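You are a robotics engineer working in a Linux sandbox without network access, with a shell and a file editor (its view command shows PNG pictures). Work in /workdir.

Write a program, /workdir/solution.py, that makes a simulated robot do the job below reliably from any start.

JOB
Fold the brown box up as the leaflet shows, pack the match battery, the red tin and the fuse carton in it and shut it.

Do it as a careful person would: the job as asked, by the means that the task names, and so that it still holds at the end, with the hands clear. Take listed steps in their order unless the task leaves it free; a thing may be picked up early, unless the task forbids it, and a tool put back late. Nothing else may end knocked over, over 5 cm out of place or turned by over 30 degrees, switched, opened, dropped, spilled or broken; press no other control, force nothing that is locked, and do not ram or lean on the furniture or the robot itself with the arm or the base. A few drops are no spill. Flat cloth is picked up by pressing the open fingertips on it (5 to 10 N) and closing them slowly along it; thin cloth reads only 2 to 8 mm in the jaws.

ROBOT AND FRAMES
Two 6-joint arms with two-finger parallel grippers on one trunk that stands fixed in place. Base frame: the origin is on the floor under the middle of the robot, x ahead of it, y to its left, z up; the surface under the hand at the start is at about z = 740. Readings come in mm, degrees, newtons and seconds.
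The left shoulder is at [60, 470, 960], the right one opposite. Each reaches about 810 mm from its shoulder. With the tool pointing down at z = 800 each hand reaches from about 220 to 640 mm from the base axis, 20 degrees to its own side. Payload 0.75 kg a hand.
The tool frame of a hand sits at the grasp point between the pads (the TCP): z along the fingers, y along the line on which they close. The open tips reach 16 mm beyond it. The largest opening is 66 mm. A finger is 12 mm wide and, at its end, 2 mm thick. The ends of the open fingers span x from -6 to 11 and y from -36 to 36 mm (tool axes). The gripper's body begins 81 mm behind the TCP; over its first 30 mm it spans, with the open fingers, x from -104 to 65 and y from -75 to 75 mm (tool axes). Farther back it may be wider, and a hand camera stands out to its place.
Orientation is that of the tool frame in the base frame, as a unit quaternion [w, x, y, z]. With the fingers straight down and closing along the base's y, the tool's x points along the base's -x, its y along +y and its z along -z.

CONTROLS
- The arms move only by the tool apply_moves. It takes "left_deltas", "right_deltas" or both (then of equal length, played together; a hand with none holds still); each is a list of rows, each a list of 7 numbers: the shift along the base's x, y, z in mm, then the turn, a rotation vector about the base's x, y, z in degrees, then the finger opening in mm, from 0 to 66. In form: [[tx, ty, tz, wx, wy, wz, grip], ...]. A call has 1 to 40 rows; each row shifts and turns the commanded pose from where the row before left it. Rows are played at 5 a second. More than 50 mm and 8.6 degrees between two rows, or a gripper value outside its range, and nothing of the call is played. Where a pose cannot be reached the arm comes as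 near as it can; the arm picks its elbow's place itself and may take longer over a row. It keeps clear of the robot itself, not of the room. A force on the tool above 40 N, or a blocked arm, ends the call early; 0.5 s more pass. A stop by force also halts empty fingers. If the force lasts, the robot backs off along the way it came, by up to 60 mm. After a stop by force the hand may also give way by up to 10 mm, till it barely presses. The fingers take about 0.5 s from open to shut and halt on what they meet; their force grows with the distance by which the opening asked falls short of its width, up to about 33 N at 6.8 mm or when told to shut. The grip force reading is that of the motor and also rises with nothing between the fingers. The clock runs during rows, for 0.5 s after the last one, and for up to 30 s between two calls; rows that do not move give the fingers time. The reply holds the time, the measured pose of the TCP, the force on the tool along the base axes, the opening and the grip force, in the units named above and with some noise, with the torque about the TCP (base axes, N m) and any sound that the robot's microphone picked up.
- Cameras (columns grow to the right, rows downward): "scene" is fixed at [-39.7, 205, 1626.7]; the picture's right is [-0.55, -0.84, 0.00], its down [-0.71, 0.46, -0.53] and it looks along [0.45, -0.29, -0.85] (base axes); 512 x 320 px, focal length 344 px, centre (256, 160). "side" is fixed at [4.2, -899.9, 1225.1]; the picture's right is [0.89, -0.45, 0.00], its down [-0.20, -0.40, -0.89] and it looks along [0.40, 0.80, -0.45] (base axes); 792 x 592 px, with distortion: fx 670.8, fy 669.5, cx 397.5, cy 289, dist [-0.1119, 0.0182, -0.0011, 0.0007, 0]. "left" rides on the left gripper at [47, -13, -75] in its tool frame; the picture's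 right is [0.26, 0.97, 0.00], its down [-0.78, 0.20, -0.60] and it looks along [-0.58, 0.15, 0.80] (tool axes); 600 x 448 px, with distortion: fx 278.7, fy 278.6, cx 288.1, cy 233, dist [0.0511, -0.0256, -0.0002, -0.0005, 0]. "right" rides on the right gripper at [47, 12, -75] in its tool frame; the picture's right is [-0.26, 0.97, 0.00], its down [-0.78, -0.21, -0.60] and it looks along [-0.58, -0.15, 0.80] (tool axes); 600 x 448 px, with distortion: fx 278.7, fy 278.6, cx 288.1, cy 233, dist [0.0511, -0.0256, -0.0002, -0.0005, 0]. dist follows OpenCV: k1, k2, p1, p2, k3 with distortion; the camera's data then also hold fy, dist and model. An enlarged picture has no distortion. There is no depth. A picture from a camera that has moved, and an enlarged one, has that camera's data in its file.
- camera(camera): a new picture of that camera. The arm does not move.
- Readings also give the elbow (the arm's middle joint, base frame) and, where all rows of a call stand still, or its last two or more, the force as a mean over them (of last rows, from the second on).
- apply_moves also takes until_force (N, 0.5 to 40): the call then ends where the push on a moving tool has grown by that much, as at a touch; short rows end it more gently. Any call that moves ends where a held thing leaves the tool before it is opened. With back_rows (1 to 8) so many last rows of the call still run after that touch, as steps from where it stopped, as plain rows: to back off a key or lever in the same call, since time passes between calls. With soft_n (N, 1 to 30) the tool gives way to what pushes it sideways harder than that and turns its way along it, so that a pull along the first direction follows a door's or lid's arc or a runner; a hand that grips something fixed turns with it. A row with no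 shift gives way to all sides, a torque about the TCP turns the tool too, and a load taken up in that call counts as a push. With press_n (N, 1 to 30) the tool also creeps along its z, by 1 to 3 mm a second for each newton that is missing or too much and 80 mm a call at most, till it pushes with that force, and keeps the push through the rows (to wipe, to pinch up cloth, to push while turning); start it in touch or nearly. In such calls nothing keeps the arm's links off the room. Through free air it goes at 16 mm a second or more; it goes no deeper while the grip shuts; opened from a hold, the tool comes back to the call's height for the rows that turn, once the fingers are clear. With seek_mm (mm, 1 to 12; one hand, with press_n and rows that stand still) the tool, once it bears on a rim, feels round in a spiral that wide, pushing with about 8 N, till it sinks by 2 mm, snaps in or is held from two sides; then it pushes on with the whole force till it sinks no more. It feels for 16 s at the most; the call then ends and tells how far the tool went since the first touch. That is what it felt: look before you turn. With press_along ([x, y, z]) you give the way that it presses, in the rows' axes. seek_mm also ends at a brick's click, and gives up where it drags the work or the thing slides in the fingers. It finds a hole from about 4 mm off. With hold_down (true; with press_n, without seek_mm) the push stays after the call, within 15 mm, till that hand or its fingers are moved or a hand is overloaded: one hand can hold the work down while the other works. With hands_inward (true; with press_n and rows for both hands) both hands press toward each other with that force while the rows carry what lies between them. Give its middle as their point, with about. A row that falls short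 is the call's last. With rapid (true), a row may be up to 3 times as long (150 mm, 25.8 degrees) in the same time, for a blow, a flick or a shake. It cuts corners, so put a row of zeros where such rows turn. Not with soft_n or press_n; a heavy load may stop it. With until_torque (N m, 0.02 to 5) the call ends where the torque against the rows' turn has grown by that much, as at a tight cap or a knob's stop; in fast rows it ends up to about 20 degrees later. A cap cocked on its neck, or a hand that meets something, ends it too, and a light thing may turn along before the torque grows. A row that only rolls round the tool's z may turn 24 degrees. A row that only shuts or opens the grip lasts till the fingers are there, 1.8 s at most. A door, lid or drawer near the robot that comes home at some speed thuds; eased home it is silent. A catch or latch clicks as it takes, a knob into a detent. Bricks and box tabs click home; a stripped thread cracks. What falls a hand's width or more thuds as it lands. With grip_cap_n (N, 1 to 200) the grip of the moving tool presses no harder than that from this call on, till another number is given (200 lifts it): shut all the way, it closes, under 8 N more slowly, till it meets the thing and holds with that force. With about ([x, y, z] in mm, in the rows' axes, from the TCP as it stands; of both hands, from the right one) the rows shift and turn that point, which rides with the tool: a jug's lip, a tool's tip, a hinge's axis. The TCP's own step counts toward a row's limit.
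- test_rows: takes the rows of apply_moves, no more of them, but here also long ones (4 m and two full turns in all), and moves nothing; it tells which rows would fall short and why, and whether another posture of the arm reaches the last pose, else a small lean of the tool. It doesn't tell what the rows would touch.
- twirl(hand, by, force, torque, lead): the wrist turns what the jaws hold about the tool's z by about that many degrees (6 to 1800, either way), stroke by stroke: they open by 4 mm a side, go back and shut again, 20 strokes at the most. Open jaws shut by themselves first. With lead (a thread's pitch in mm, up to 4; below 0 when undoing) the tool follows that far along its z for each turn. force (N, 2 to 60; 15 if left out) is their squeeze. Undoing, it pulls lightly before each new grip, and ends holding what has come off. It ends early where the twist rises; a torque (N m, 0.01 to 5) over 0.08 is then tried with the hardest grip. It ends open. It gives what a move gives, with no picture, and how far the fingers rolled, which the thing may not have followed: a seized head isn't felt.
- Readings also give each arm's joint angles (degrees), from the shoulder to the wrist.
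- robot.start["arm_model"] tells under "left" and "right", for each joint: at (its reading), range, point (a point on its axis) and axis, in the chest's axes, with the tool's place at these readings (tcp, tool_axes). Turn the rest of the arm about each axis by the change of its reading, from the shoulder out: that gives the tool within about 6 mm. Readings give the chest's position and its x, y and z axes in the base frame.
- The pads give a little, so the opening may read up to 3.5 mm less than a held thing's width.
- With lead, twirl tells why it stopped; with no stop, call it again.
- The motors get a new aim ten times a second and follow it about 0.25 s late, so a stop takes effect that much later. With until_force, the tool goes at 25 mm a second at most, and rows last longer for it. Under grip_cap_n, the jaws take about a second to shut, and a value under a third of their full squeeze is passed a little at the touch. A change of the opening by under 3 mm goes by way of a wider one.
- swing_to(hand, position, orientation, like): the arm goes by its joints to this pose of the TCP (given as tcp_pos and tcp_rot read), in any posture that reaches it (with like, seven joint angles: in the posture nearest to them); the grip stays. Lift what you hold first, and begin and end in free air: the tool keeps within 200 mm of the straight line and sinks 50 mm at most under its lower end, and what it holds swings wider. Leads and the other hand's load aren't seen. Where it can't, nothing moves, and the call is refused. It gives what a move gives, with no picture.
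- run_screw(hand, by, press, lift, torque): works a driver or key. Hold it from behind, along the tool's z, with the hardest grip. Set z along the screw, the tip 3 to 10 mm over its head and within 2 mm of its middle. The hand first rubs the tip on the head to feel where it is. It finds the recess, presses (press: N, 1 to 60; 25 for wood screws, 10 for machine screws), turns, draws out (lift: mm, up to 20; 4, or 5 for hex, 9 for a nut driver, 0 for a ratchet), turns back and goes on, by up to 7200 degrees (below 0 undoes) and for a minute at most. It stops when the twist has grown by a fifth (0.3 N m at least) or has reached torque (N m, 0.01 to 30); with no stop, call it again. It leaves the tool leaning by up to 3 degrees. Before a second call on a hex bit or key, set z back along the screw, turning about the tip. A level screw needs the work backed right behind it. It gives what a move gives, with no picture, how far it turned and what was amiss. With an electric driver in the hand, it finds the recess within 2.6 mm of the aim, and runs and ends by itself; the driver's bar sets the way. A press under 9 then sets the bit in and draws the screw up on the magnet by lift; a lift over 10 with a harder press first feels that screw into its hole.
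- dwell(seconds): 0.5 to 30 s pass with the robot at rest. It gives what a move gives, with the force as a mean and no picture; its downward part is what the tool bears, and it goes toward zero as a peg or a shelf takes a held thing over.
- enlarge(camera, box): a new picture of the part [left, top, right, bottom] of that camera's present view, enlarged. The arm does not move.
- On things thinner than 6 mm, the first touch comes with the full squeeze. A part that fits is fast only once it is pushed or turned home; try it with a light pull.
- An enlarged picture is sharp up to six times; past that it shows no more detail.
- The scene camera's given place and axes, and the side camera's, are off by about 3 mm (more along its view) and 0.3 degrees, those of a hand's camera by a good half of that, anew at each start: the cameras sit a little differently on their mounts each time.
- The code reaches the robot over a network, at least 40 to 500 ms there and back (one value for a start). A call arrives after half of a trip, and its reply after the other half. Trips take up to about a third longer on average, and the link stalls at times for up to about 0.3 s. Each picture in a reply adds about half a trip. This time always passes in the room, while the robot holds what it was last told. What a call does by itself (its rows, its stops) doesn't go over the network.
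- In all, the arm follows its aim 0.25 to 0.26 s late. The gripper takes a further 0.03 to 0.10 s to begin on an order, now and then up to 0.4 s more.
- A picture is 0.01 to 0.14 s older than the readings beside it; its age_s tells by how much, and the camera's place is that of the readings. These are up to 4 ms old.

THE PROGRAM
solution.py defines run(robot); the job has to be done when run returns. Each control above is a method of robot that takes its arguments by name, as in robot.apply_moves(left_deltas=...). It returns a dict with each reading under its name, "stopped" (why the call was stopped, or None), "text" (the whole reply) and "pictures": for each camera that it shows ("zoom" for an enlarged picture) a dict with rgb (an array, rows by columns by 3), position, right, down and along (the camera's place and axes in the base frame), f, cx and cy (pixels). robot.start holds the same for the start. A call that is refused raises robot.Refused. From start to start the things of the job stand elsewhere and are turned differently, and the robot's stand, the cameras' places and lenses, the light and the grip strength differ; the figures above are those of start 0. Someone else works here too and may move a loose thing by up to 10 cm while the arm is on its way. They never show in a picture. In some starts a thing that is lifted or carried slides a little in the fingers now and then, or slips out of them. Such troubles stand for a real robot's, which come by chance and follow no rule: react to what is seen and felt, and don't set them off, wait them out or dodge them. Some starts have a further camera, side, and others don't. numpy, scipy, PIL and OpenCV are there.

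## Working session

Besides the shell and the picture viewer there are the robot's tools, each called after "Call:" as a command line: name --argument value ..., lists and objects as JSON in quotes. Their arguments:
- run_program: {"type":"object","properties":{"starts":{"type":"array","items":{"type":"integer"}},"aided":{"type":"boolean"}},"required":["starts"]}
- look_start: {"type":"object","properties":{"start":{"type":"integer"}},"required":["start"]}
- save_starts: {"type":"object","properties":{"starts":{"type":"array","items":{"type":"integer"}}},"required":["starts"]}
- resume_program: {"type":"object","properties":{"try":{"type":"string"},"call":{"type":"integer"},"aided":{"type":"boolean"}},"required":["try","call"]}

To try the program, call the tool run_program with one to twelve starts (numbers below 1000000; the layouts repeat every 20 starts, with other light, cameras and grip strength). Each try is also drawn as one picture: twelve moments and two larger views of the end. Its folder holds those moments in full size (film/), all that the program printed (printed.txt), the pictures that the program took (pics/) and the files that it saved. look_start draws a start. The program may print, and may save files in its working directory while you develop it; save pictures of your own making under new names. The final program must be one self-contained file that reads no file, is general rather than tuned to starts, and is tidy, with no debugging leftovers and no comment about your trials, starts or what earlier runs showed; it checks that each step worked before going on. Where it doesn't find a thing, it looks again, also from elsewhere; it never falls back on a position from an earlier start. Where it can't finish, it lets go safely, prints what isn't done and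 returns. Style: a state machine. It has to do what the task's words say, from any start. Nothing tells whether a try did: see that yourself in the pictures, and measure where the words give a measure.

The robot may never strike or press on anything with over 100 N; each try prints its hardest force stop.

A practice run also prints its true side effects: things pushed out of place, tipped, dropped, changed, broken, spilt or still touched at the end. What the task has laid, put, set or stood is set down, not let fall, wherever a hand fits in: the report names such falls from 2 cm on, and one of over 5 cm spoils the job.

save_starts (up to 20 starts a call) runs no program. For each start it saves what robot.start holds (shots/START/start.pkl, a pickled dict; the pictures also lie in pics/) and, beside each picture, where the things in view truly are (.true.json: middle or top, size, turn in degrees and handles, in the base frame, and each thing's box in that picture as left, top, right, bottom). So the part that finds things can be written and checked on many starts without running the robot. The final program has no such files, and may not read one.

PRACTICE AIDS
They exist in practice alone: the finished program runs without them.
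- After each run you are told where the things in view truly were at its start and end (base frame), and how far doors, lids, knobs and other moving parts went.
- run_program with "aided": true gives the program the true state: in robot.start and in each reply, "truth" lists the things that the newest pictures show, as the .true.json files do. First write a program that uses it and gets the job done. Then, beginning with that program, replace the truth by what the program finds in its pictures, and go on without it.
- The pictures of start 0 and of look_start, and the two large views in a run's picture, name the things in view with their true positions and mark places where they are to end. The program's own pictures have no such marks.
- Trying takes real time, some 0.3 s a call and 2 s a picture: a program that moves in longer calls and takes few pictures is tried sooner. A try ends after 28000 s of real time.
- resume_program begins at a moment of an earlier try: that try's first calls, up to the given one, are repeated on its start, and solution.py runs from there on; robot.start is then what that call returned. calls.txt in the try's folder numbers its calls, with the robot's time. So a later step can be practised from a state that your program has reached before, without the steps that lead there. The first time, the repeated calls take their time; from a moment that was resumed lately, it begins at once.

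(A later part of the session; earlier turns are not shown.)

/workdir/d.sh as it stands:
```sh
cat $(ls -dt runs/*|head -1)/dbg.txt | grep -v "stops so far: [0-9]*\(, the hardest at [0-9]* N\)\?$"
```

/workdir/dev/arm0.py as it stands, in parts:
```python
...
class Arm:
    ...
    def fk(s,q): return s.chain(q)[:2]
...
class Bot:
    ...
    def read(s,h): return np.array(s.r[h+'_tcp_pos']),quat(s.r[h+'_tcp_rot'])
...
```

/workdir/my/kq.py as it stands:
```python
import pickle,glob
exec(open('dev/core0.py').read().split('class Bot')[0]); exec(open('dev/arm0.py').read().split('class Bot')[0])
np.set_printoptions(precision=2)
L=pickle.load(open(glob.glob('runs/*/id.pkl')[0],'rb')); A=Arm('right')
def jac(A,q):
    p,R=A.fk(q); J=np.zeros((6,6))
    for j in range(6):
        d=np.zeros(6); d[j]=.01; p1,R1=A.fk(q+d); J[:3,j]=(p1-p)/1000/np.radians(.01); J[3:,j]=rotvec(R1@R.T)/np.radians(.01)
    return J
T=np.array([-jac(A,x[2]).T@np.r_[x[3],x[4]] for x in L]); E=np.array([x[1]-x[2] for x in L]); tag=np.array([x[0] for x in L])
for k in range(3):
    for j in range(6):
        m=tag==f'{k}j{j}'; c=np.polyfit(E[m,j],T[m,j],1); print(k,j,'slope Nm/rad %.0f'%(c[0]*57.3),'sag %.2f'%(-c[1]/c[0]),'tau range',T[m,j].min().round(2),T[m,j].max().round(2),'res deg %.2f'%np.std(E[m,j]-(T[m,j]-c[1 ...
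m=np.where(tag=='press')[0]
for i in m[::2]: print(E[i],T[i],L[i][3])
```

```bash
cd /workdir && sh d.sh; cat > my/kq2.py <<'EOF'
exec(open('my/kq.py').read().split("L=pickle")[0]); A=Arm('right')
exec('def jac'+open('my/kq.py').read().split('def jac')[1].split('T=np.array')[0])
import os
L=pickle.load(open(sorted(glob.glob('runs/*/id.pkl'))[-1],'rb'))
T=np.array([-jac(A,x[3]).T@np.r_[x[5],x[6]] for x in L]); E=np.array([x[2]-x[3] for x in L]); K=np.array([x[0] for x in L])
for k in range(3):
    m=K==k; print(k,'q',L[np.where(m)[0][0]][3].round(0))
    for j in range(6):
        c=np.polyfit(E[m,j],T[m,j],1); c2=np.polyfit(T[m,j],E[m,j],1); print('  ',j,'K %.0f..%.0f'%(c[0]*57.3,57.3/c2[0]),'E0 %.2f'%(c2[1]),'tau',T[m,j].min().round(2),T[m,j].max().round(2),'res Nm %.2f'%np.std(T[m,j]-np.polyval(c,E[m,j])))
for x,e,t in list(zip(L,E,T))[:36]: print(x[1],e,t,A.fk(x[3])[0].round(1),x[5])
EOF
python3 my/kq2.py
```

```text
     fine 2 [-0.1 -0.6 -0.7]
   >> stops so far: 1, the hardest at 40 N | stopped in row 3 (right hand): the force on the tool passed its limit at 40 N (the readings are from after the stop); the commanded pose is now the measured one
     fine 2 [0.8 0.4 0.6]
   >> stops so far: 2, the hardest at 40 N | stopped in row 3 (right hand): the force on the tool passed its limit at 40 N (the readings are from after the stop); the commanded pose is now the measured one
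     fine 4 [-3.7  2.9 -1.3]
   >> stops so far: 3, the hardest at 40 N | stopped in row 4 (right hand): the force on the tool passed its limit at 40 N (the readings are from after the stop); the commanded pose is now the measured one
0 q [18. 36. 96. -1. 48. 22.]
   0 K 39..92 E0 -0.01 tau -0.95 0.6 res Nm 0.23
   1 K 24..618 E0 1.59 tau -1.94 7.11 res Nm 2.13
   2 K 1..16497 E0 -1.09 tau -3.99 4.51 res Nm 2.29
   3 K 7..293 E0 -0.06 tau -0.24 0.23 res Nm 0.10
   4 K -20..-1245 E0 -1.01 tau -4.95 2.0 res Nm 1.48
   5 K -1..-27 E0 0.21 tau -0.06 0.04 res Nm 0.03
1 q [ 24.  38.  99. -11.  14. -13.]
   0 K 66..112 E0 -0.51 tau -1.32 0.66 res Nm 0.30
   1 K 5..2662 E0 2.31 tau -2.36 8.44 res Nm 2.20
   2 K 22..563 E0 -1.76 tau -1.94 3.53 res Nm 1.65
   3 K 1..36 E0 1.29 tau -0.09 0.13 res Nm 0.05
   4 K 74..384 E0 -0.35 tau -2.05 1.38 res Nm 0.78
   5 K -0..-32 E0 -1.68 tau -0.09 0.08 res Nm 0.04
2 q [-10.  38. 104.  43.  56.  -7.]
   0 K 41..272 E0 0.58 tau -0.83 1.32 res Nm 0.59
   1 K 24..751 E0 1.44 tau -1.42 6.39 res Nm 1.72
   2 K 23..1450 E0 -1.08 tau -4.1 3.71 res Nm 1.96
   3 K 35..383 E0 -0.09 tau -0.85 0.61 res Nm 0.37
   4 K -35..-311 E0 -1.45 tau -5.05 1.61 res Nm 1.46
   5 K 3..51 E0 -0.23 tau -0.09 0.06 res Nm 0.03
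free [ 0.15  0.2  -0.18 -0.2   0.19  0.26] [-0.25 -0.77 -2.09 -0.14 -0.99 -0.  ] [ 484.1 -331.6  768.1] [-5.8, -1.3, 0.4]
free [ 0.14  0.53  0.02 -0.2  -0.34  0.26] [ 0.15 -0.09 -1.32  0.04 -0.92 -0.03] [ 484.7 -331.3  768.5] [-3.7, -1.5, 1.8]
free [ 0.37  0.39 -0.11 -0.09  0.15  0.52] [ 0.25 -0.19 -2.08  0.   -1.18 -0.03] [ 489.7 -329.2  766.9] [-6.4, -2.6, 2.1]
free [-0.01 -0.99  0.76 -0.19 -0.53  0.32] [-0.05 -0.83  1.63 -0.06  1.21 -0.03] [ 479.7 -334.4  759.5] [6.5, 2.3, -4.6]
free [ 0.29 -0.21 -0.16 -0.17 -0.03  0.6 ] [-0.01 -1.25 -1.44 -0.04 -0.4  -0.01] [ 482.5 -333.3  762. ] [-2.9, -0.9, -1.9]
free [ 0.27  0.55 -0.18 -0.11 -0.31  0.55] [ 0.07  0.16 -1.05  0.01 -0.88  0.01] [ 484.  -332.8  761.9] [-3.1, -1.2, 2.3]
press [ 0.3   0.74 -0.15 -0.16 -0.28  0.61] [ 0.16  0.03 -1.2   0.   -0.91 -0.03] [ 485.  -332.6  760.5] [-3.4, -1.4, 2.1]
press [ 0.31  0.91 -0.14 -0.25 -0.3   0.69] [ 0.26  0.35 -0.6   0.04 -0.63 -0.01] [ 485.5 -332.3  758.8] [-1.9, -1.2, 2.2]
press [ 0.3   0.95 -0.12 -0.22 -0.62  0.67] [ 0.42  2.04 -1.63  0.05 -1.77 -0.03] [ 484.8 -332.6  756.2] [-7.7, -3.4, 8.6]
press [ 0.31  1.32 -0.12 -0.22 -0.99  0.68] [-0.03  3.9  -2.12 -0.06 -2.69  0.  ] [ 484.9 -332.6  756.1] [-12.3, -3.9, 14.9]
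press [ 0.32  1.71 -0.13 -0.23 -1.37  0.71] [-0.09  6.38 -0.77 -0.08 -2.8   0.01] [ 485.  -332.7  756.1] [-11.4, -3.5, 20.7]
lat [ 0.11  1.93 -0.71 -0.05 -1.68  0.37] [ 0.2   7.11 -3.99  0.   -4.95 -0.06] [ 485.5 -332.9  755.8] [-22.9, -7.7, 27.1]
lat [-0.05  2.29 -1.35 -0.06 -1.75  0.33] [0.1  2.62 2.03 0.09 0.35 0.03] [ 486.8 -332.8  756.3] [2.8, 0.6, 5.0]
lat [ 0.12  2.1  -0.93  0.02 -1.16  0.22] [ 0.27  2.44  4.36  0.09  1.95 -0.01] [ 486.4 -332.9  756.3] [10.3, 2.7, 1.0]
lat [ 0.3   2.17 -1.07  0.02 -1.07  0.05] [ 0.41  1.86  3.91  0.11  1.86 -0.02] [ 481.3 -334.4  756.1] [9.7, 2.2, -0.1]
lat [ 0.41  2.28 -1.22  0.02 -1.04  0.04] [0.43 2.39 4.39 0.18 1.95 0.01] [ 476.  -335.3  756.3] [10.4, 2.3, 0.9]
lat [ 0.46  2.33 -1.3   0.02 -1.    0.21] [0.36 2.51 4.51 0.13 2.   0.01] [ 470.8 -335.8  756.2] [10.4, 2.5, 1.1]
lat [-0.19  2.91 -2.38  0.1  -1.03 -0.16] [ 0.02 -0.58 -1.99  0.03 -0.95  0.02] [ 468.9 -333.1  756.8] [-5.4, -1.9, 0.9]
lat [-0.23  2.99 -2.38  0.01 -0.95  0.1 ] [ 0.36 -0.43 -2.21  0.16 -1.16  0.04] [ 474.3 -332.4  757.5] [-6.1, -3.0, 1.7]
lat [ 0.05  2.98 -2.22  0.   -1.1   0.27] [-0.13 -0.73 -2.51 -0.01 -1.28  0.03] [ 475.6 -329.3  758.1] [-6.9, -2.1, 1.3]
lat [ 0.01  3.02 -2.35  0.06 -0.91  0.29] [ 0.6  -0.9  -2.45  0.23 -1.19  0.04] [ 475.5 -324.2  758. ] [-5.9, -3.6, 0.7]
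lat [-0.31  2.82 -1.9   0.05 -1.17 -0.13] [-0.25  0.16 -0.14 -0.05 -0.15  0.01] [ 476.2 -326.3  758.1] [-0.8, 0.3, 0.7]
lat [-0.38  2.53 -1.4   0.08 -1.63 -0.22] [-0.35  0.91  1.83 -0.02  0.77  0.03] [ 476.9 -330.5  757.7] [4.3, 2.2, 0.3]
lat [-0.29  2.36 -1.4   0.04 -1.56  0.01] [-0.21  0.92  1.88 -0.02  0.77  0.03] [ 476.7 -336.1  756.3] [4.6, 1.9, 0.3]
lat [-0.83  2.3  -1.3  -0.15 -1.31 -0.16] [-0.95  2.72  3.87 -0.24  1.55  0.01] [ 476.6 -336.3  756.2] [7.3, 4.6, 2.6]
lat [-0.19  2.49 -1.68 -0.2  -1.23  0.39] [ 0.43 -0.3  -0.78  0.09 -0.29 -0.02] [ 476.4 -336.4  756.3] [-1.9, -1.6, 0.0]
lat [-0.05  2.68 -2.07 -0.16 -1.27  0.28] [-0.01 -0.27 -1.21 -0.08 -0.57 -0.03] [ 474.6 -333.3  756.3] [-3.6, -1.1, 0.7]
rel [-0.17  1.99 -1.99 -0.05 -1.43 -0.04] [-0.11 -1.34 -1.33 -0.09 -0.32 -0.01] [ 472.  -333.5  756.3] [-2.4, -0.5, -2.3]
rel [-0.19  1.39 -1.86  0.03 -1.48 -0.12] [ 0.02 -1.94 -1.17 -0.07 -0.   -0.03] [ 470.7 -334.   757.2] [-1.0, -0.3, -4.4]
rel [-0.2   1.13 -1.66  0.12 -1.57 -0.19] [-0.15 -1.45 -0.72 -0.12  0.14 -0.04] [ 470.9 -334.1  760.9] [-0.5, 0.3, -3.6]
rel [-0.18  1.21 -1.63  0.17 -1.56 -0.32] [-0.19 -1.67 -0.42 -0.1   0.41  0.01] [ 471.4 -334.2  766.5] [0.8, 0.7, -4.7]
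rel [-0.17  0.96 -1.49  0.12 -1.56 -0.27] [-0.06 -1.61 -0.58 -0.05  0.29 -0.02] [ 471.5 -334.1  770.1] [0.3, 0.3, -4.3]
free [-0.04  0.13  0.17  0.48  0.09 -0.5 ] [0.54 0.23 0.83 0.1  0.44 0.03] [ 552.5 -261.4  765.4] [2.5, -0.1, -0.7]
free [-0.06  0.53  0.03  0.33 -0.18 -0.36] [ 0.02  1.2   1.59  0.01  0.54 -0.02] [ 552.1 -261.4  765. ] [3.2, 1.4, 1.3]
free [-0.03  0.91 -0.71  0.26 -0.06 -0.21] [-0.22 -0.22 -1.88  0.02 -0.76  0.07] [ 553.  -259.   764.8] [-6.1, -2.3, 1.6]
free [-0.58 -0.11 -0.09  0.77 -0.05 -1.03] [-0.5   0.01  2.49 -0.02  1.13 -0.02] [ 543.9 -262.3  758.6] [7.7, 4.4, -3.1]
```

```bash
cd /workdir && python3 - <<'EOF'
import json,glob
for s in range(20):
    T={}
    for f in glob.glob(f'shots/{s}/pics/*.true.json'):
        for t in json.load(open(f))['things']: T[t['name']]=t
    b=T['brown box']; o=[(k,t.get('centre'),t.get('yaw'),t.get('size')) for k,t in T.items() if not k.startswith('brown') and k not in('match battery','red tin','fuse carton')]
    print(s,b['centre'],round(b['yaw']%360-180),[T[k]['centre'][:2] for k in('match battery','red tin','fuse carton') if k in T],o)
EOF
```

```text
0 [327.0, -145.0, 741.0] -21 [[519.0, 178.0], [451.0, 98.0], [327.0, 149.0]] []
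1 [462.0, -164.0, 741.0] -2 [[319.0, 148.0], [488.0, 269.0], [520.0, 76.0]] []
2 [322.0, -166.0, 741.0] -11 [[558.0, 130.0], [435.0, 80.0], [427.0, 231.0]] []
3 [385.0, -55.0, 741.0] -17 [[336.0, 195.0], [445.0, 331.0], [617.0, 95.0]] []
4 [363.0, -121.0, 741.0] -22 [[261.0, 126.0], [470.0, 124.0], [563.0, 92.0]] []
5 [286.0, -191.0, 741.0] 16 [[261.0, 189.0], [385.0, 86.0], [470.0, 131.0]] []
6 [337.0, -123.0, 741.0] -21 [[333.0, 186.0], [429.0, 151.0], [506.0, 171.0]] []
7 [311.0, -202.0, 741.0] 6 [[366.0, 228.0], [369.0, 91.0], [461.0, 89.0]] []
8 [348.0, -199.0, 741.0] -20 [[484.0, 245.0], [374.0, 103.0], [557.0, 69.0]] [('leaflet', [665.0, -235.0, 873.0], -94.0, [420.0, 193.0, 265.0])]
9 [422.0, -148.0, 741.0] -31 [[602.0, 150.0], [600.0, 40.0], [468.0, 115.0]] []
10 [350.0, -61.0, 741.0] 19 [[272.0, 212.0], [384.0, 270.0], [525.0, 226.0]] []
11 [363.0, -181.0, 741.0] 3 [[284.0, 152.0], [423.0, 96.0], [409.0, 205.0]] []
12 [329.0, -128.0, 741.0] -16 [[487.0, 190.0], [362.0, 131.0], [583.0, 68.0]] []
13 [311.0, -270.0, 741.0] 0 [[381.0, 145.0], [346.0, 19.0], [515.0, -48.0]] [('leaflet', [700.0, -315.0, 873.0], -83.0, [420.0, 193.0, 265.0])]
14 [288.0, -121.0, 741.0] -14 [[254.0, 297.0], [275.0, 155.0], [390.0, 178.0]] [('leaflet', [632.0, -68.0, 873.0], -94.0, [420.0, 193.0, 265.0])]
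15 [316.0, -6.0, 741.0] -6 [[346.0, 224.0], [516.0, 372.0], [517.0, 255.0]] []
16 [486.0, -243.0, 741.0] 0 [[323.0, 105.0], [508.0, 18.0], [536.0, 133.0]] []
17 [431.0, -230.0, 741.0] -21 [[319.0, 161.0], [365.0, 40.0], [468.0, 88.0]] []
18 [356.0, -1.0, 741.0] -1 [[269.0, 285.0], [438.0, 291.0], [584.0, 311.0]] []
19 [361.0, -204.0, 741.0] -21 [[320.0, 86.0], [470.0, 134.0], [525.0, 46.0]] []
```

View /workdir/my/scenes_a.png

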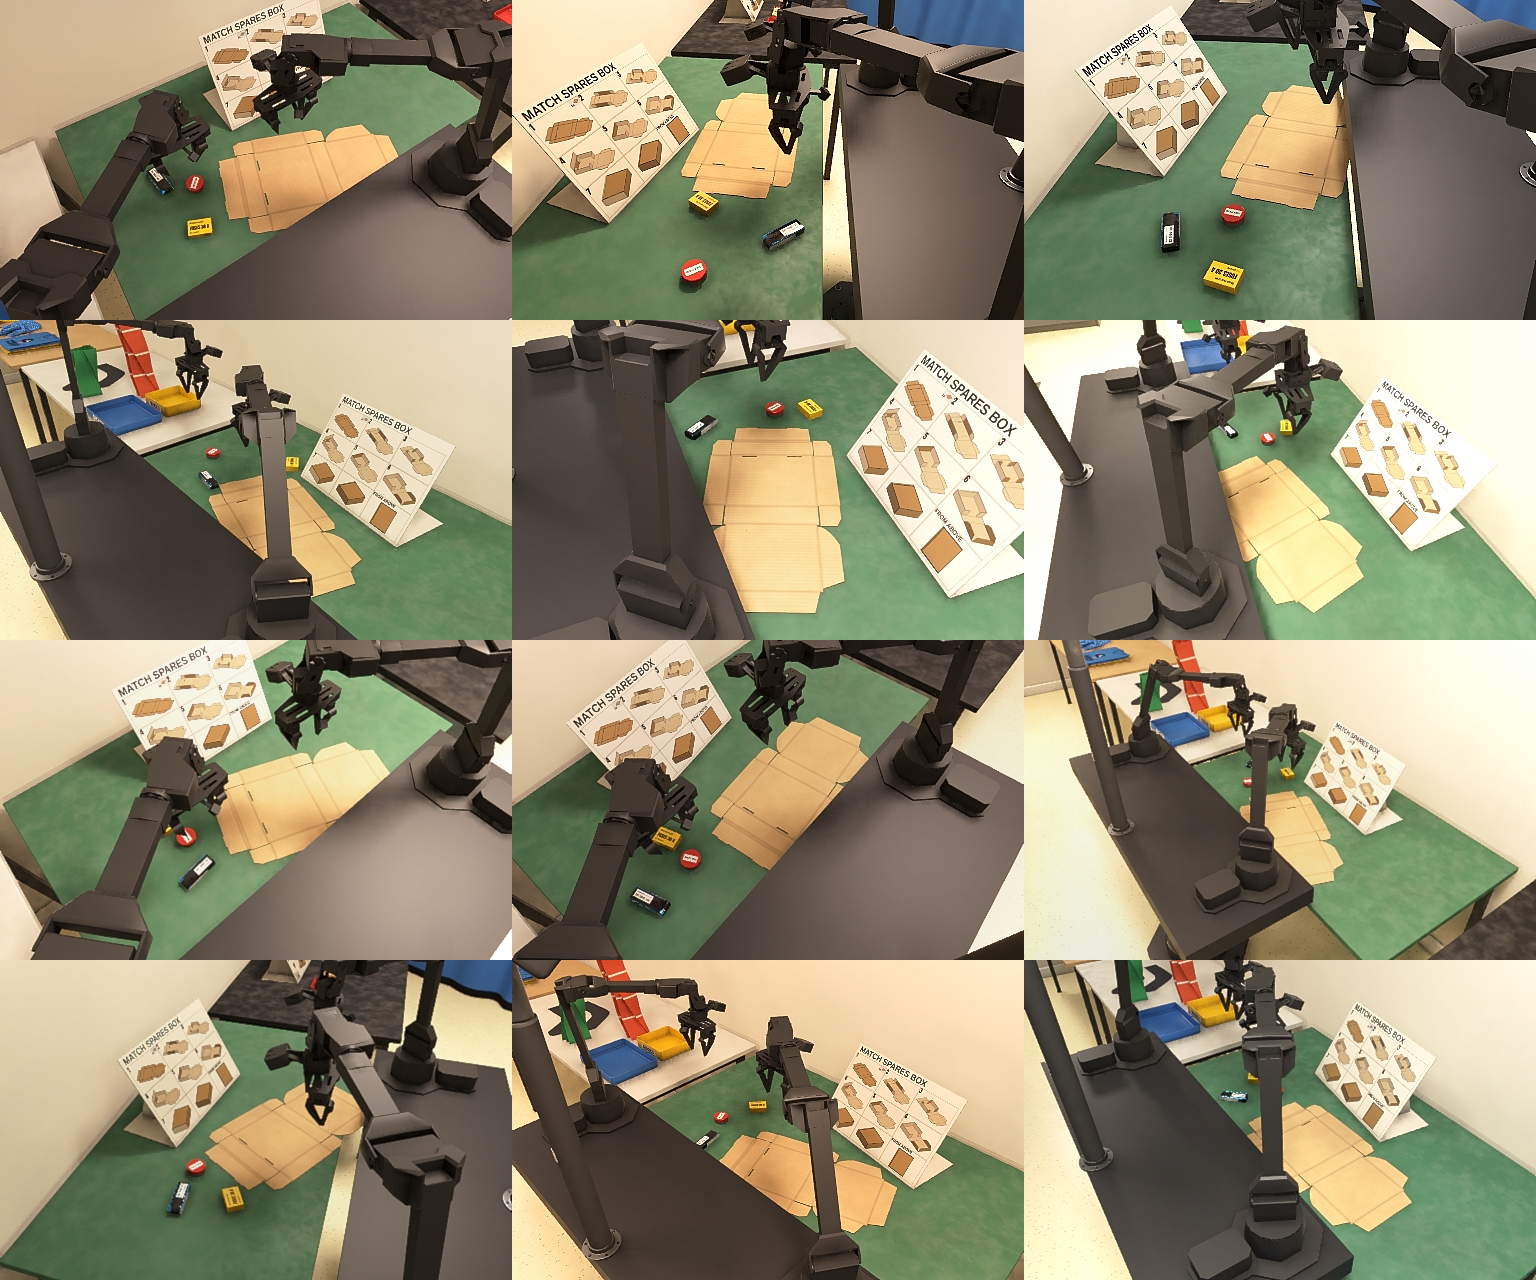

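```bash
cd /workdir; ls; ls dev my runs | head -120; cat dev/core0.py; cat dev/model0.py
```

```text
d.sh
dev
mk.sh
my
pics
runs
sheet.py
shots
solution.py
start0
dev:
arm0.py
core0.py
e1.py
e10.py
e2.py
e3.py
e4.py
e5.py
e6.py
e7.py
e8.py
e9.py
exp.py
model0.py

my:
a.png
cal.py
cal2.py
cal_004_start15.pkl
cal_004_start18.pkl
geo.py
kq.py
kq2.py
leaf.png
outl.py
rect.png
rect.py
scenes_a.png
scenes_b.png
stiff.py
stiff2.py
stiff3.py
t.py
top.py

runs:
002_start0
003_start0
004_start15
004_start18
004_start9
005_start15
006_start15
007_start15
008_start15
009_start15
010_start15
011_start15
012_start15
013_start15
014_start15
015_start15
016_start15
017_start15
018_start15
019_start15
020_start15
021_start15
022_start15
023_start15
024_start15
025_start15
import numpy as np, cv2, pickle, time
from scipy.spatial.transform import Rotation as Rot
np.set_printoptions(precision=1, suppress=True, linewidth=200)
def unit(v):
    v=np.asarray(v,float); return v/np.linalg.norm(v)
def quat(q): return Rot.from_quat([q[1],q[2],q[3],q[0]]).as_matrix()
def rotvec(R): return Rot.from_matrix(R).as_rotvec()
def rot(v): return Rot.from_rotvec(v).as_matrix()
def frame(z,x):
    z=unit(z); x=unit(np.asarray(x,float)-z*np.dot(x,z)); return np.column_stack([x,np.cross(z,x),z])
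def tilted(az,tilt,xaz):
    """tool pointing down, leaning by tilt toward azimuth az; xaz: azimuth of the tool's x before leaning"""
    a,t,b=np.radians([az,tilt,xaz])
    return rot(t*np.array([np.sin(a),-np.cos(a),0]))@frame([0,0,-1],[np.cos(b),np.sin(b),0])
def proj(p,P):
    d=P-p['position']; z=d@p['along']; x=d@p['right']/z; y=d@p['down']/z
    if 'dist' in p:
        k1,k2,p1,p2,k3=p['dist']; r=x*x+y*y; g=1+k1*r+k2*r*r+k3*r**3
        x,y=x*g+2*p1*x*y+p2*(r+2*x*x), y*g+p1*(r+2*y*y)+2*p2*x*y
    return np.stack([p['f']*x+p['cx'],p.get('fy',p['f'])*y+p['cy']],-1)
class Bot:
    def __init__(s,robot):
        s.robot=robot; s.r=robot.start; s.log=[]
        s.cmd={h:s.pose(h) for h in('left','right')}; s.grip={h:min(66,s.r[h+'_finger_gap']) for h in s.cmd}
    def pose(s,h): return np.array(s.r[h+'_tcp_pos']),quat(s.r[h+'_tcp_rot'])
    def go(s,h,p,R=None,grip=None,step=30,**kw):
        p0,R0=s.cmd[h]; R=R0 if R is None else R; p=np.asarray(p,float)
        if grip is not None: s.grip[h]=grip
        w=np.degrees(rotvec(R@R0.T)); n=int(max(1,np.ceil(np.linalg.norm(p-p0)/step),np.ceil(np.linalg.norm(w)/8)))
        row=[*map(float,(p-p0)/n),*map(float,w/n),s.grip[h]]
        s.r=s.robot.apply_moves(**{h+'_deltas':[row]*n},**kw)
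        s.cmd[h]=s.pose(h) if s.r['stopped'] else (p,R)
        return s.r
    def shot(s,cam):
        r=s.robot.camera(camera=cam); s.log.append(dict(cam=cam,reading={k:v for k,v in s.r.items() if k not in('pictures','text')},reply=r)); return r
    def save(s):
        pickle.dump(dict(start=s.robot.start,log=s.log),open('log.pkl','wb'))
def mirror(poly): return [(-u,v) for u,v in poly[::-1]]
def both(half): return half+mirror(half)
SIDE=[(101.5,-83),(152,-83),(152,83),(101.5,83)]
FEAR=[(104.5,83),(150,83),(150,124),(140.3,143.5),(104.5,143.5)]
BEAR=[(104.5,-83),(104.5,-141),(140.3,-141),(150,-121.5),(150,-83)]
WING=[(97,-295),(139.3,-277.5),(139.3,-190.5),(131,-174),(124,-162),(114,-151),(104,-144.5),(97,-143.5)]
PANELS={ # name: parent, pivot, axis, outline
 'base':(None,None,None,both([(101.5,-86.5),(101.5,86.5)])),
 'side+':('base',(101.5,0),(0,-1),SIDE),'side-':('base',(-101.5,0),(0,1),mirror(SIDE)),
 'fear+':('side+',(0,83),(1,0),FEAR),'fear-':('side-',(0,83),(1,0),mirror(FEAR)),
 'bear+':('side+',(0,-83),(-1,0),BEAR),'bear-':('side-',(0,-83),(-1,0),mirror(BEAR)),
 'front':('base',(0,86.5),(1,0),both([(102.5,86.5),(102.5,137.5)])),
 'top':('front',(0,137.5),(1,0),both([(98.5,137.5),(98.5,144.4)])),
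 'inner':('top',(0,144.4),(1,0),both([(98.5,144.4),(95.7,194),(73.5,194),(71.5,197.3),(41,197.3),(39,194)])),
 'back':('base',(0,-86.5),(-1,0),both([(101.5,-137.6),(101.5,-86.5)])),
 'lid':('back',(0,-137.6),(-1,0),both([(97,-301),(97,-137.6)])),
 'wing+':('lid',(97,0),(0,-1),WING),'wing-':('lid',(-97,0),(0,1),mirror(WING)),
 'flap':('lid',(0,-301),(-1,0),both([(80,-344),(91.5,-301)])),
}
TRUE={'left side':'side+','right side':'side-','left front ear':'fear+','right front ear':'fear-','left back ear':'bear+','right back ear':'bear-','front wall':'front','wall top':'top','inner wall':'inner','back wall':'back','lid':'lid','left lid wing':'wing+','right lid wing':'wing-','lid flap':'flap'}
def angles(r):
    return {TRUE[t['name'][10:]]:t['now'] for t in r['truth'] if t['name'][10:] in TRUE}
def box_truth(r):
    T={t['name']:t for t in r['truth']}
    b=T['brown box']; return np.array(b['centre']),(b['yaw']%360)-180,b['tilt']
```

```bash
cd /workdir; cat dev/arm0.py; cat dev/exp.py; cat mk.sh d.sh sheet.py
```

```text
JOINTS=[0,1,3,4,5,6]
def Rz(a): c,s=np.cos(a),np.sin(a); return np.array([[c,-s,0],[s,c,0],[0,0,1]])
def Ry(a): c,s=np.cos(a),np.sin(a); return np.array([[c,0,s],[0,1,0],[-s,0,c]])
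RANGE=np.array([[-175,175],[-104,70],[2,178],[-175,175],[-105,126],[-175,175.]])
class Arm:
    def __init__(s,name):
        s.name=name; s.sg=1 if name=='right' else -1; s.sh=np.array([60,-470.*s.sg,960]); s.off=np.zeros(6)
    def chain(s,q):
        a=np.radians(q); R1=Rz(s.sg*a[0]); e=s.sh+R1@Ry(a[1])@[59.55,0,300]; R3=R1@Ry(a[1]+a[2]); w=e+R3[:,2]*300
        R=R3@Rz(s.sg*a[3])@Ry(a[4])@Rz(s.sg*a[5]); return w+200*R[:,2],R,e,w
    def fk(s,q): return s.chain(q)[:2]
    def ik(s,p,R,near=None):
        d=p-200*R[:,2]-s.sh; a1=np.arctan2(d[1],d[0]); r=np.hypot(d[0],d[1]); D=np.linalg.norm(d); U=np.hypot(59.55,300); k=np.arctan2(59.55,300)
        c=(D*D-U*U-300**2)/(2*U*300)
        if c>1: return None
        b=np.arccos(max(c,-1)); a2=np.arctan2(r,d[2])-np.arctan2(300*np.sin(b),U+300*np.cos(b))-k; a3=b+k
        M=(Rz(a1)@Ry(a2+a3)).T@R
        a5=np.arccos(np.clip(M[2,2],-1,1)); a4=np.arctan2(M[1,2],M[0,2]); a6=np.arctan2(M[2,1],-M[2,0])
        q=np.degrees([s.sg*a1,a2,a3,s.sg*a4,a5,s.sg*a6])
        if near is not None:
            q2=q*[1,1,1,1,-1,1]+[0,0,0,180,0,180]
            for x in(q,q2): x[[3,5]]=near[[3,5]]+(x[[3,5]]-near[[3,5]]+180)%360-180
            if abs(q2-near).sum()<abs(q-near).sum(): q=q2
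        return q
TIP=np.array([2.5,0,16.])
SLACK=np.array([.13,.65,.42,.2,.25,.23])
class Bot:
    def __init__(s,robot,offs=None):
        s.robot=robot; s.r=robot.start; s.log=[]; s.arm={h:Arm(h) for h in('left','right')}; s.out=open('dbg.txt','w')
        for h in offs or {}: s.arm[h].off=np.array(offs[h])
        s.qc={h:s.q(h) for h in s.arm}; s.dir={h:np.zeros(6) for h in s.arm}; s.grip={h:min(66,s.r[h+'_finger_gap']) for h in s.arm}
        s.aim={h:s.pose(h) for h in s.arm}; s.n=0
    def say(s,*a): print(*a,file=s.out,flush=True)
    def read(s,h): return np.array(s.r[h+'_tcp_pos']),quat(s.r[h+'_tcp_rot'])
    def q(s,h):
        q0=np.array(s.r[h+'_joint angles'])[JOINTS]; return q0
    def pose(s,h):
        A=s.arm[h]; q=s.q(h); p0,R0=A.fk(q); p1,R1=A.fk(q+A.off); p,R=s.read(h); return p+p1-p0,R1@R0.T@R
    def at(s,h,pt): p,R=s.pose(h); return p+R@pt
    def force(s,h): return np.array(s.r[h+'_force'])
    def rows(s,h,way,pt,step,dstep,free,comp):
        A=s.arm[h]; p0,R0=s.pose(h) if free else s.aim[h]; q=A.ik(p0,R0,s.q(h)+A.off)
        if q is None: q=s.q(h)+A.off
        p0=p0+R0@pt; rows=[]; lead=s.qc[h]-(q-A.off); cp,cR=A.fk(s.qc[h]); run=np.zeros(6)
        for w in way:
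            p,R=np.asarray(w[0],float),(s.aim[h][1] if w[1] is None else w[1])
            if len(w)>2 and w[2] is not None: s.grip[h]=w[2]
            v=rotvec(R@R0.T); n=int(max(1,np.ceil(np.linalg.norm(p-p0)/step),np.ceil(np.degrees(np.linalg.norm(v))/dstep)))
            for i in range(1,n+1):
                Ri=rot(v*i/n)@R0; pi=p0+(p-p0)*i/n-Ri@pt; qn=A.ik(pi,Ri,q)
                assert qn is not None,('reach',h,pi)
                d=qn-q; q=qn; run=np.where(run*d<0,d,run+d)
                if comp: lead=np.clip(lead+d*8,-np.maximum(SLACK,-lead),np.maximum(SLACK,lead))
                if np.any(q-A.off<RANGE[:,0]) or np.any(q-A.off>RANGE[:,1]): s.say('RANGE',h,q)
                s.qc[h]=q-A.off+lead
                np_,nR=A.fk(s.qc[h]); dp=np_-cp; dw=np.degrees(rotvec(nR@cR.T)); k=int(max(1,np.ceil(np.linalg.norm(dp)/49),np.ceil(np.linalg.norm(dw)/8.5))); rows+=[[*map(float,dp/k),*map(float,dw/k),float(s.grip[h])]]*k; cp,cR=np_,nR
            p0,R0=p,R; s.aim[h]=(p0-R0@pt,R0)
        s.dir[h]=np.where(abs(run)>3*SLACK,np.sign(run),0); return rows
    def path(s,h,way,pt=TIP,step=30,dstep=6,free=True,comp=True,**kw):
        rows=s.rows(h,way,np.asarray(pt,float),step,dstep,free,comp)
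        for i in range(0,len(rows),40):
            s.call(**{h+'_deltas':rows[i:i+40]},**kw)
            if s.r['stopped']: break
        A=s.arm[h]; q=A.ik(*s.read(h),s.q(h)); q=s.q(h) if q is None else q
        if s.r['stopped'] or 'press_n' in kw: s.qc[h]=q; s.aim[h]=s.pose(h)
        elif free: s.qc[h]=np.where(s.dir[h]!=0,q+SLACK*s.dir[h],np.clip(s.qc[h],q-SLACK,q+SLACK))
        return s.r
    def call(s,**kw):
        s.r=s.robot.apply_moves(**kw); s.n+=1
        extra=[l for l in s.r['text'].split('\n') if not l.startswith(('left_','right_','chest','clock','left joints','right joints'))]
        if extra: s.say('   >>',' | '.join(extra))
    def raw(s,h,d,n=1,w=(0,0,0),grip=None,**kw):
        if grip is not None: s.grip[h]=grip
        s.call(**{h+'_deltas':[[*map(float,np.array(d)/n),*map(float,np.array(w)/n),float(s.grip[h])]]*n},**kw); s.qc[h]=s.q(h); s.aim[h]=s.pose(h)
    def go(s,h,p,R=None,grip=None,**kw): return s.path(h,[(p,R,grip)],**kw)
    def fine(s,h,p,R=None,grip=None,pt=TIP,tol=1.2,**kw):
        for i in range(4):
            s.go(h,p,R,grip,pt=pt,**kw); e=s.at(h,pt)-p
            if np.linalg.norm(e)<tol: break
        s.say('     fine',i+1,e)
    def shot(s,cam):
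        r=s.robot.camera(camera=cam); s.n+=1; s.log.append(dict(cam=cam,reading={k:v for k,v in s.r.items() if k not in('pictures','text')},reply=r)); return r
    def zoom(s,P,cam='side',w=110):
        x,y=proj(PICS[cam],np.asarray(P,float)); s.n+=1
        return s.robot.enlarge(camera=cam,box=[int(x-w),int(y-w*.75),int(x+w),int(y+w*.75)])
    def save(s): pickle.dump(dict(start=s.robot.start,log=s.log),open('log.pkl','wb'))
ALLOFFS={15:dict(right=[-0.1,0.26,0.07,0.8,-0.28,-4.22],left=[-0.98,-0.03,-0.54,1.35,2.42,2.3]),18:dict(right=[2.33,-0.4,1.36,-3.08,-4.39,1.56],left=[0.64,0.54,-0.61,-2.61,0.58,-1.19])}
class X(Bot):
    def __init__(s,robot,start):
        global PICS
        PICS=pickle.load(open(f'/workdir/shots/{start}/start.pkl','rb'))['pictures']
        Bot.__init__(s,robot,ALLOFFS[start]); s.sync()
    def sync(s):
        s.c,yaw,_=box_truth(s.r); s.c[2]=740; s.Rb=Rz(np.radians(yaw))
    def W(s,u,v,w): return s.c+s.Rb@[u,v,w]
    def B(s,P): return s.Rb.T@(P-s.c)
    def D(s,*d): return [float(x) for x in s.Rb@np.array(d,float)]
    def rep(s,tag,h='right',pt=TIP):
        a=angles(s.r); t=box_truth(s.r); s.say(s.n,tag,s.B(s.at(h,pt)),'F',s.Rb.T@s.force(h),'gap',s.r[h+'_finger_gap'],s.r[h+'_gripper_force'],' '.join(f'{k}:{v}' for k,v in a.items() if abs(v)>.5),'|',*t)
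    def finger(s,R,d,gap=66): return np.array([2.5,gap/2*np.sign(R[:,1]@s.D(*d)),16])
def edge_tool(n,t,lean,cam_low=True):
    """n: outward horizontal direction; t: fingers point inward by t; lean: signed sideways lean toward cross(z,n)"""
    n=unit(n); t,s=np.radians([t,lean]); Z=np.array([0,0,1.]); e=np.cross(Z,n)
    z0=-Z*np.cos(t)-n*np.sin(t); z=z0*np.cos(s)+e*np.sin(s); up=e*np.cos(s)-z0*np.sin(s)
    return frame(z,up*(np.sign(lean) or 1)*(-1 if cam_low else 1))
def drag(b,h,to,yaw,at=(0,0)):
    b.sync(); R=b.Rb@tilted(0,0,180); b.go(h,b.W(*at,60),R,66); b.fine(h,b.W(*at,8))
    b.raw(h,[0,0,0],6,press_n=10,press_along=[0,0,-1]); b.sync()
    y0=box_truth(b.r)[1]; d=np.r_[to,740]+Rz(np.radians(yaw))@[*at,0]-b.W(*at,0)
    b.raw(h,d,int(np.linalg.norm(d)/12+abs(yaw-y0)/3)+2,w=(0,0,yaw-y0),press_n=10,press_along=[0,0,-1]); b.raw(h,[0,0,50],3); b.sync(); b.rep('dragged',h)
cat dev/core0.py dev/model0.py dev/arm0.py dev/exp.py dev/$1.py > solution.py
cat $(ls -dt runs/*|head -1)/dbg.txt | grep -v "stops so far: [0-9]*\(, the hardest at [0-9]* N\)\?$"
import sys,glob,cv2,numpy as np,os
cv2.imwrite("my/a.png",np.zeros((8,8,3),"u1"))
run=sorted(glob.glob('runs/*'),key=os.path.getmtime)[-1] if sys.argv[1]=='last' else 'runs/'+sys.argv[1]
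pats=sys.argv[2].split(','); cols=int(sys.argv[3]) if len(sys.argv)>3 else 3; w=int(sys.argv[4]) if len(sys.argv)>4 else 500
f=sorted(set(x for p in pats for x in glob.glob(f'{run}/pics/*{p}*.png')))
if len(sys.argv)>5: f=eval('f['+sys.argv[5]+']')
ims=[]
for x in f:
    i=cv2.resize(cv2.imread(x),(w,int(w*.745)),interpolation=cv2.INTER_AREA); cv2.putText(i,os.path.basename(x)[:-4],(4,14),0,.5,(255,0,0),1); ims.append(i)
while len(ims)%cols: ims.append(0*ims[0])
cv2.imwrite('my/a.png',np.vstack([np.hstack(ims[i:i+cols]) for i in range(0,len(ims),cols)]))
```

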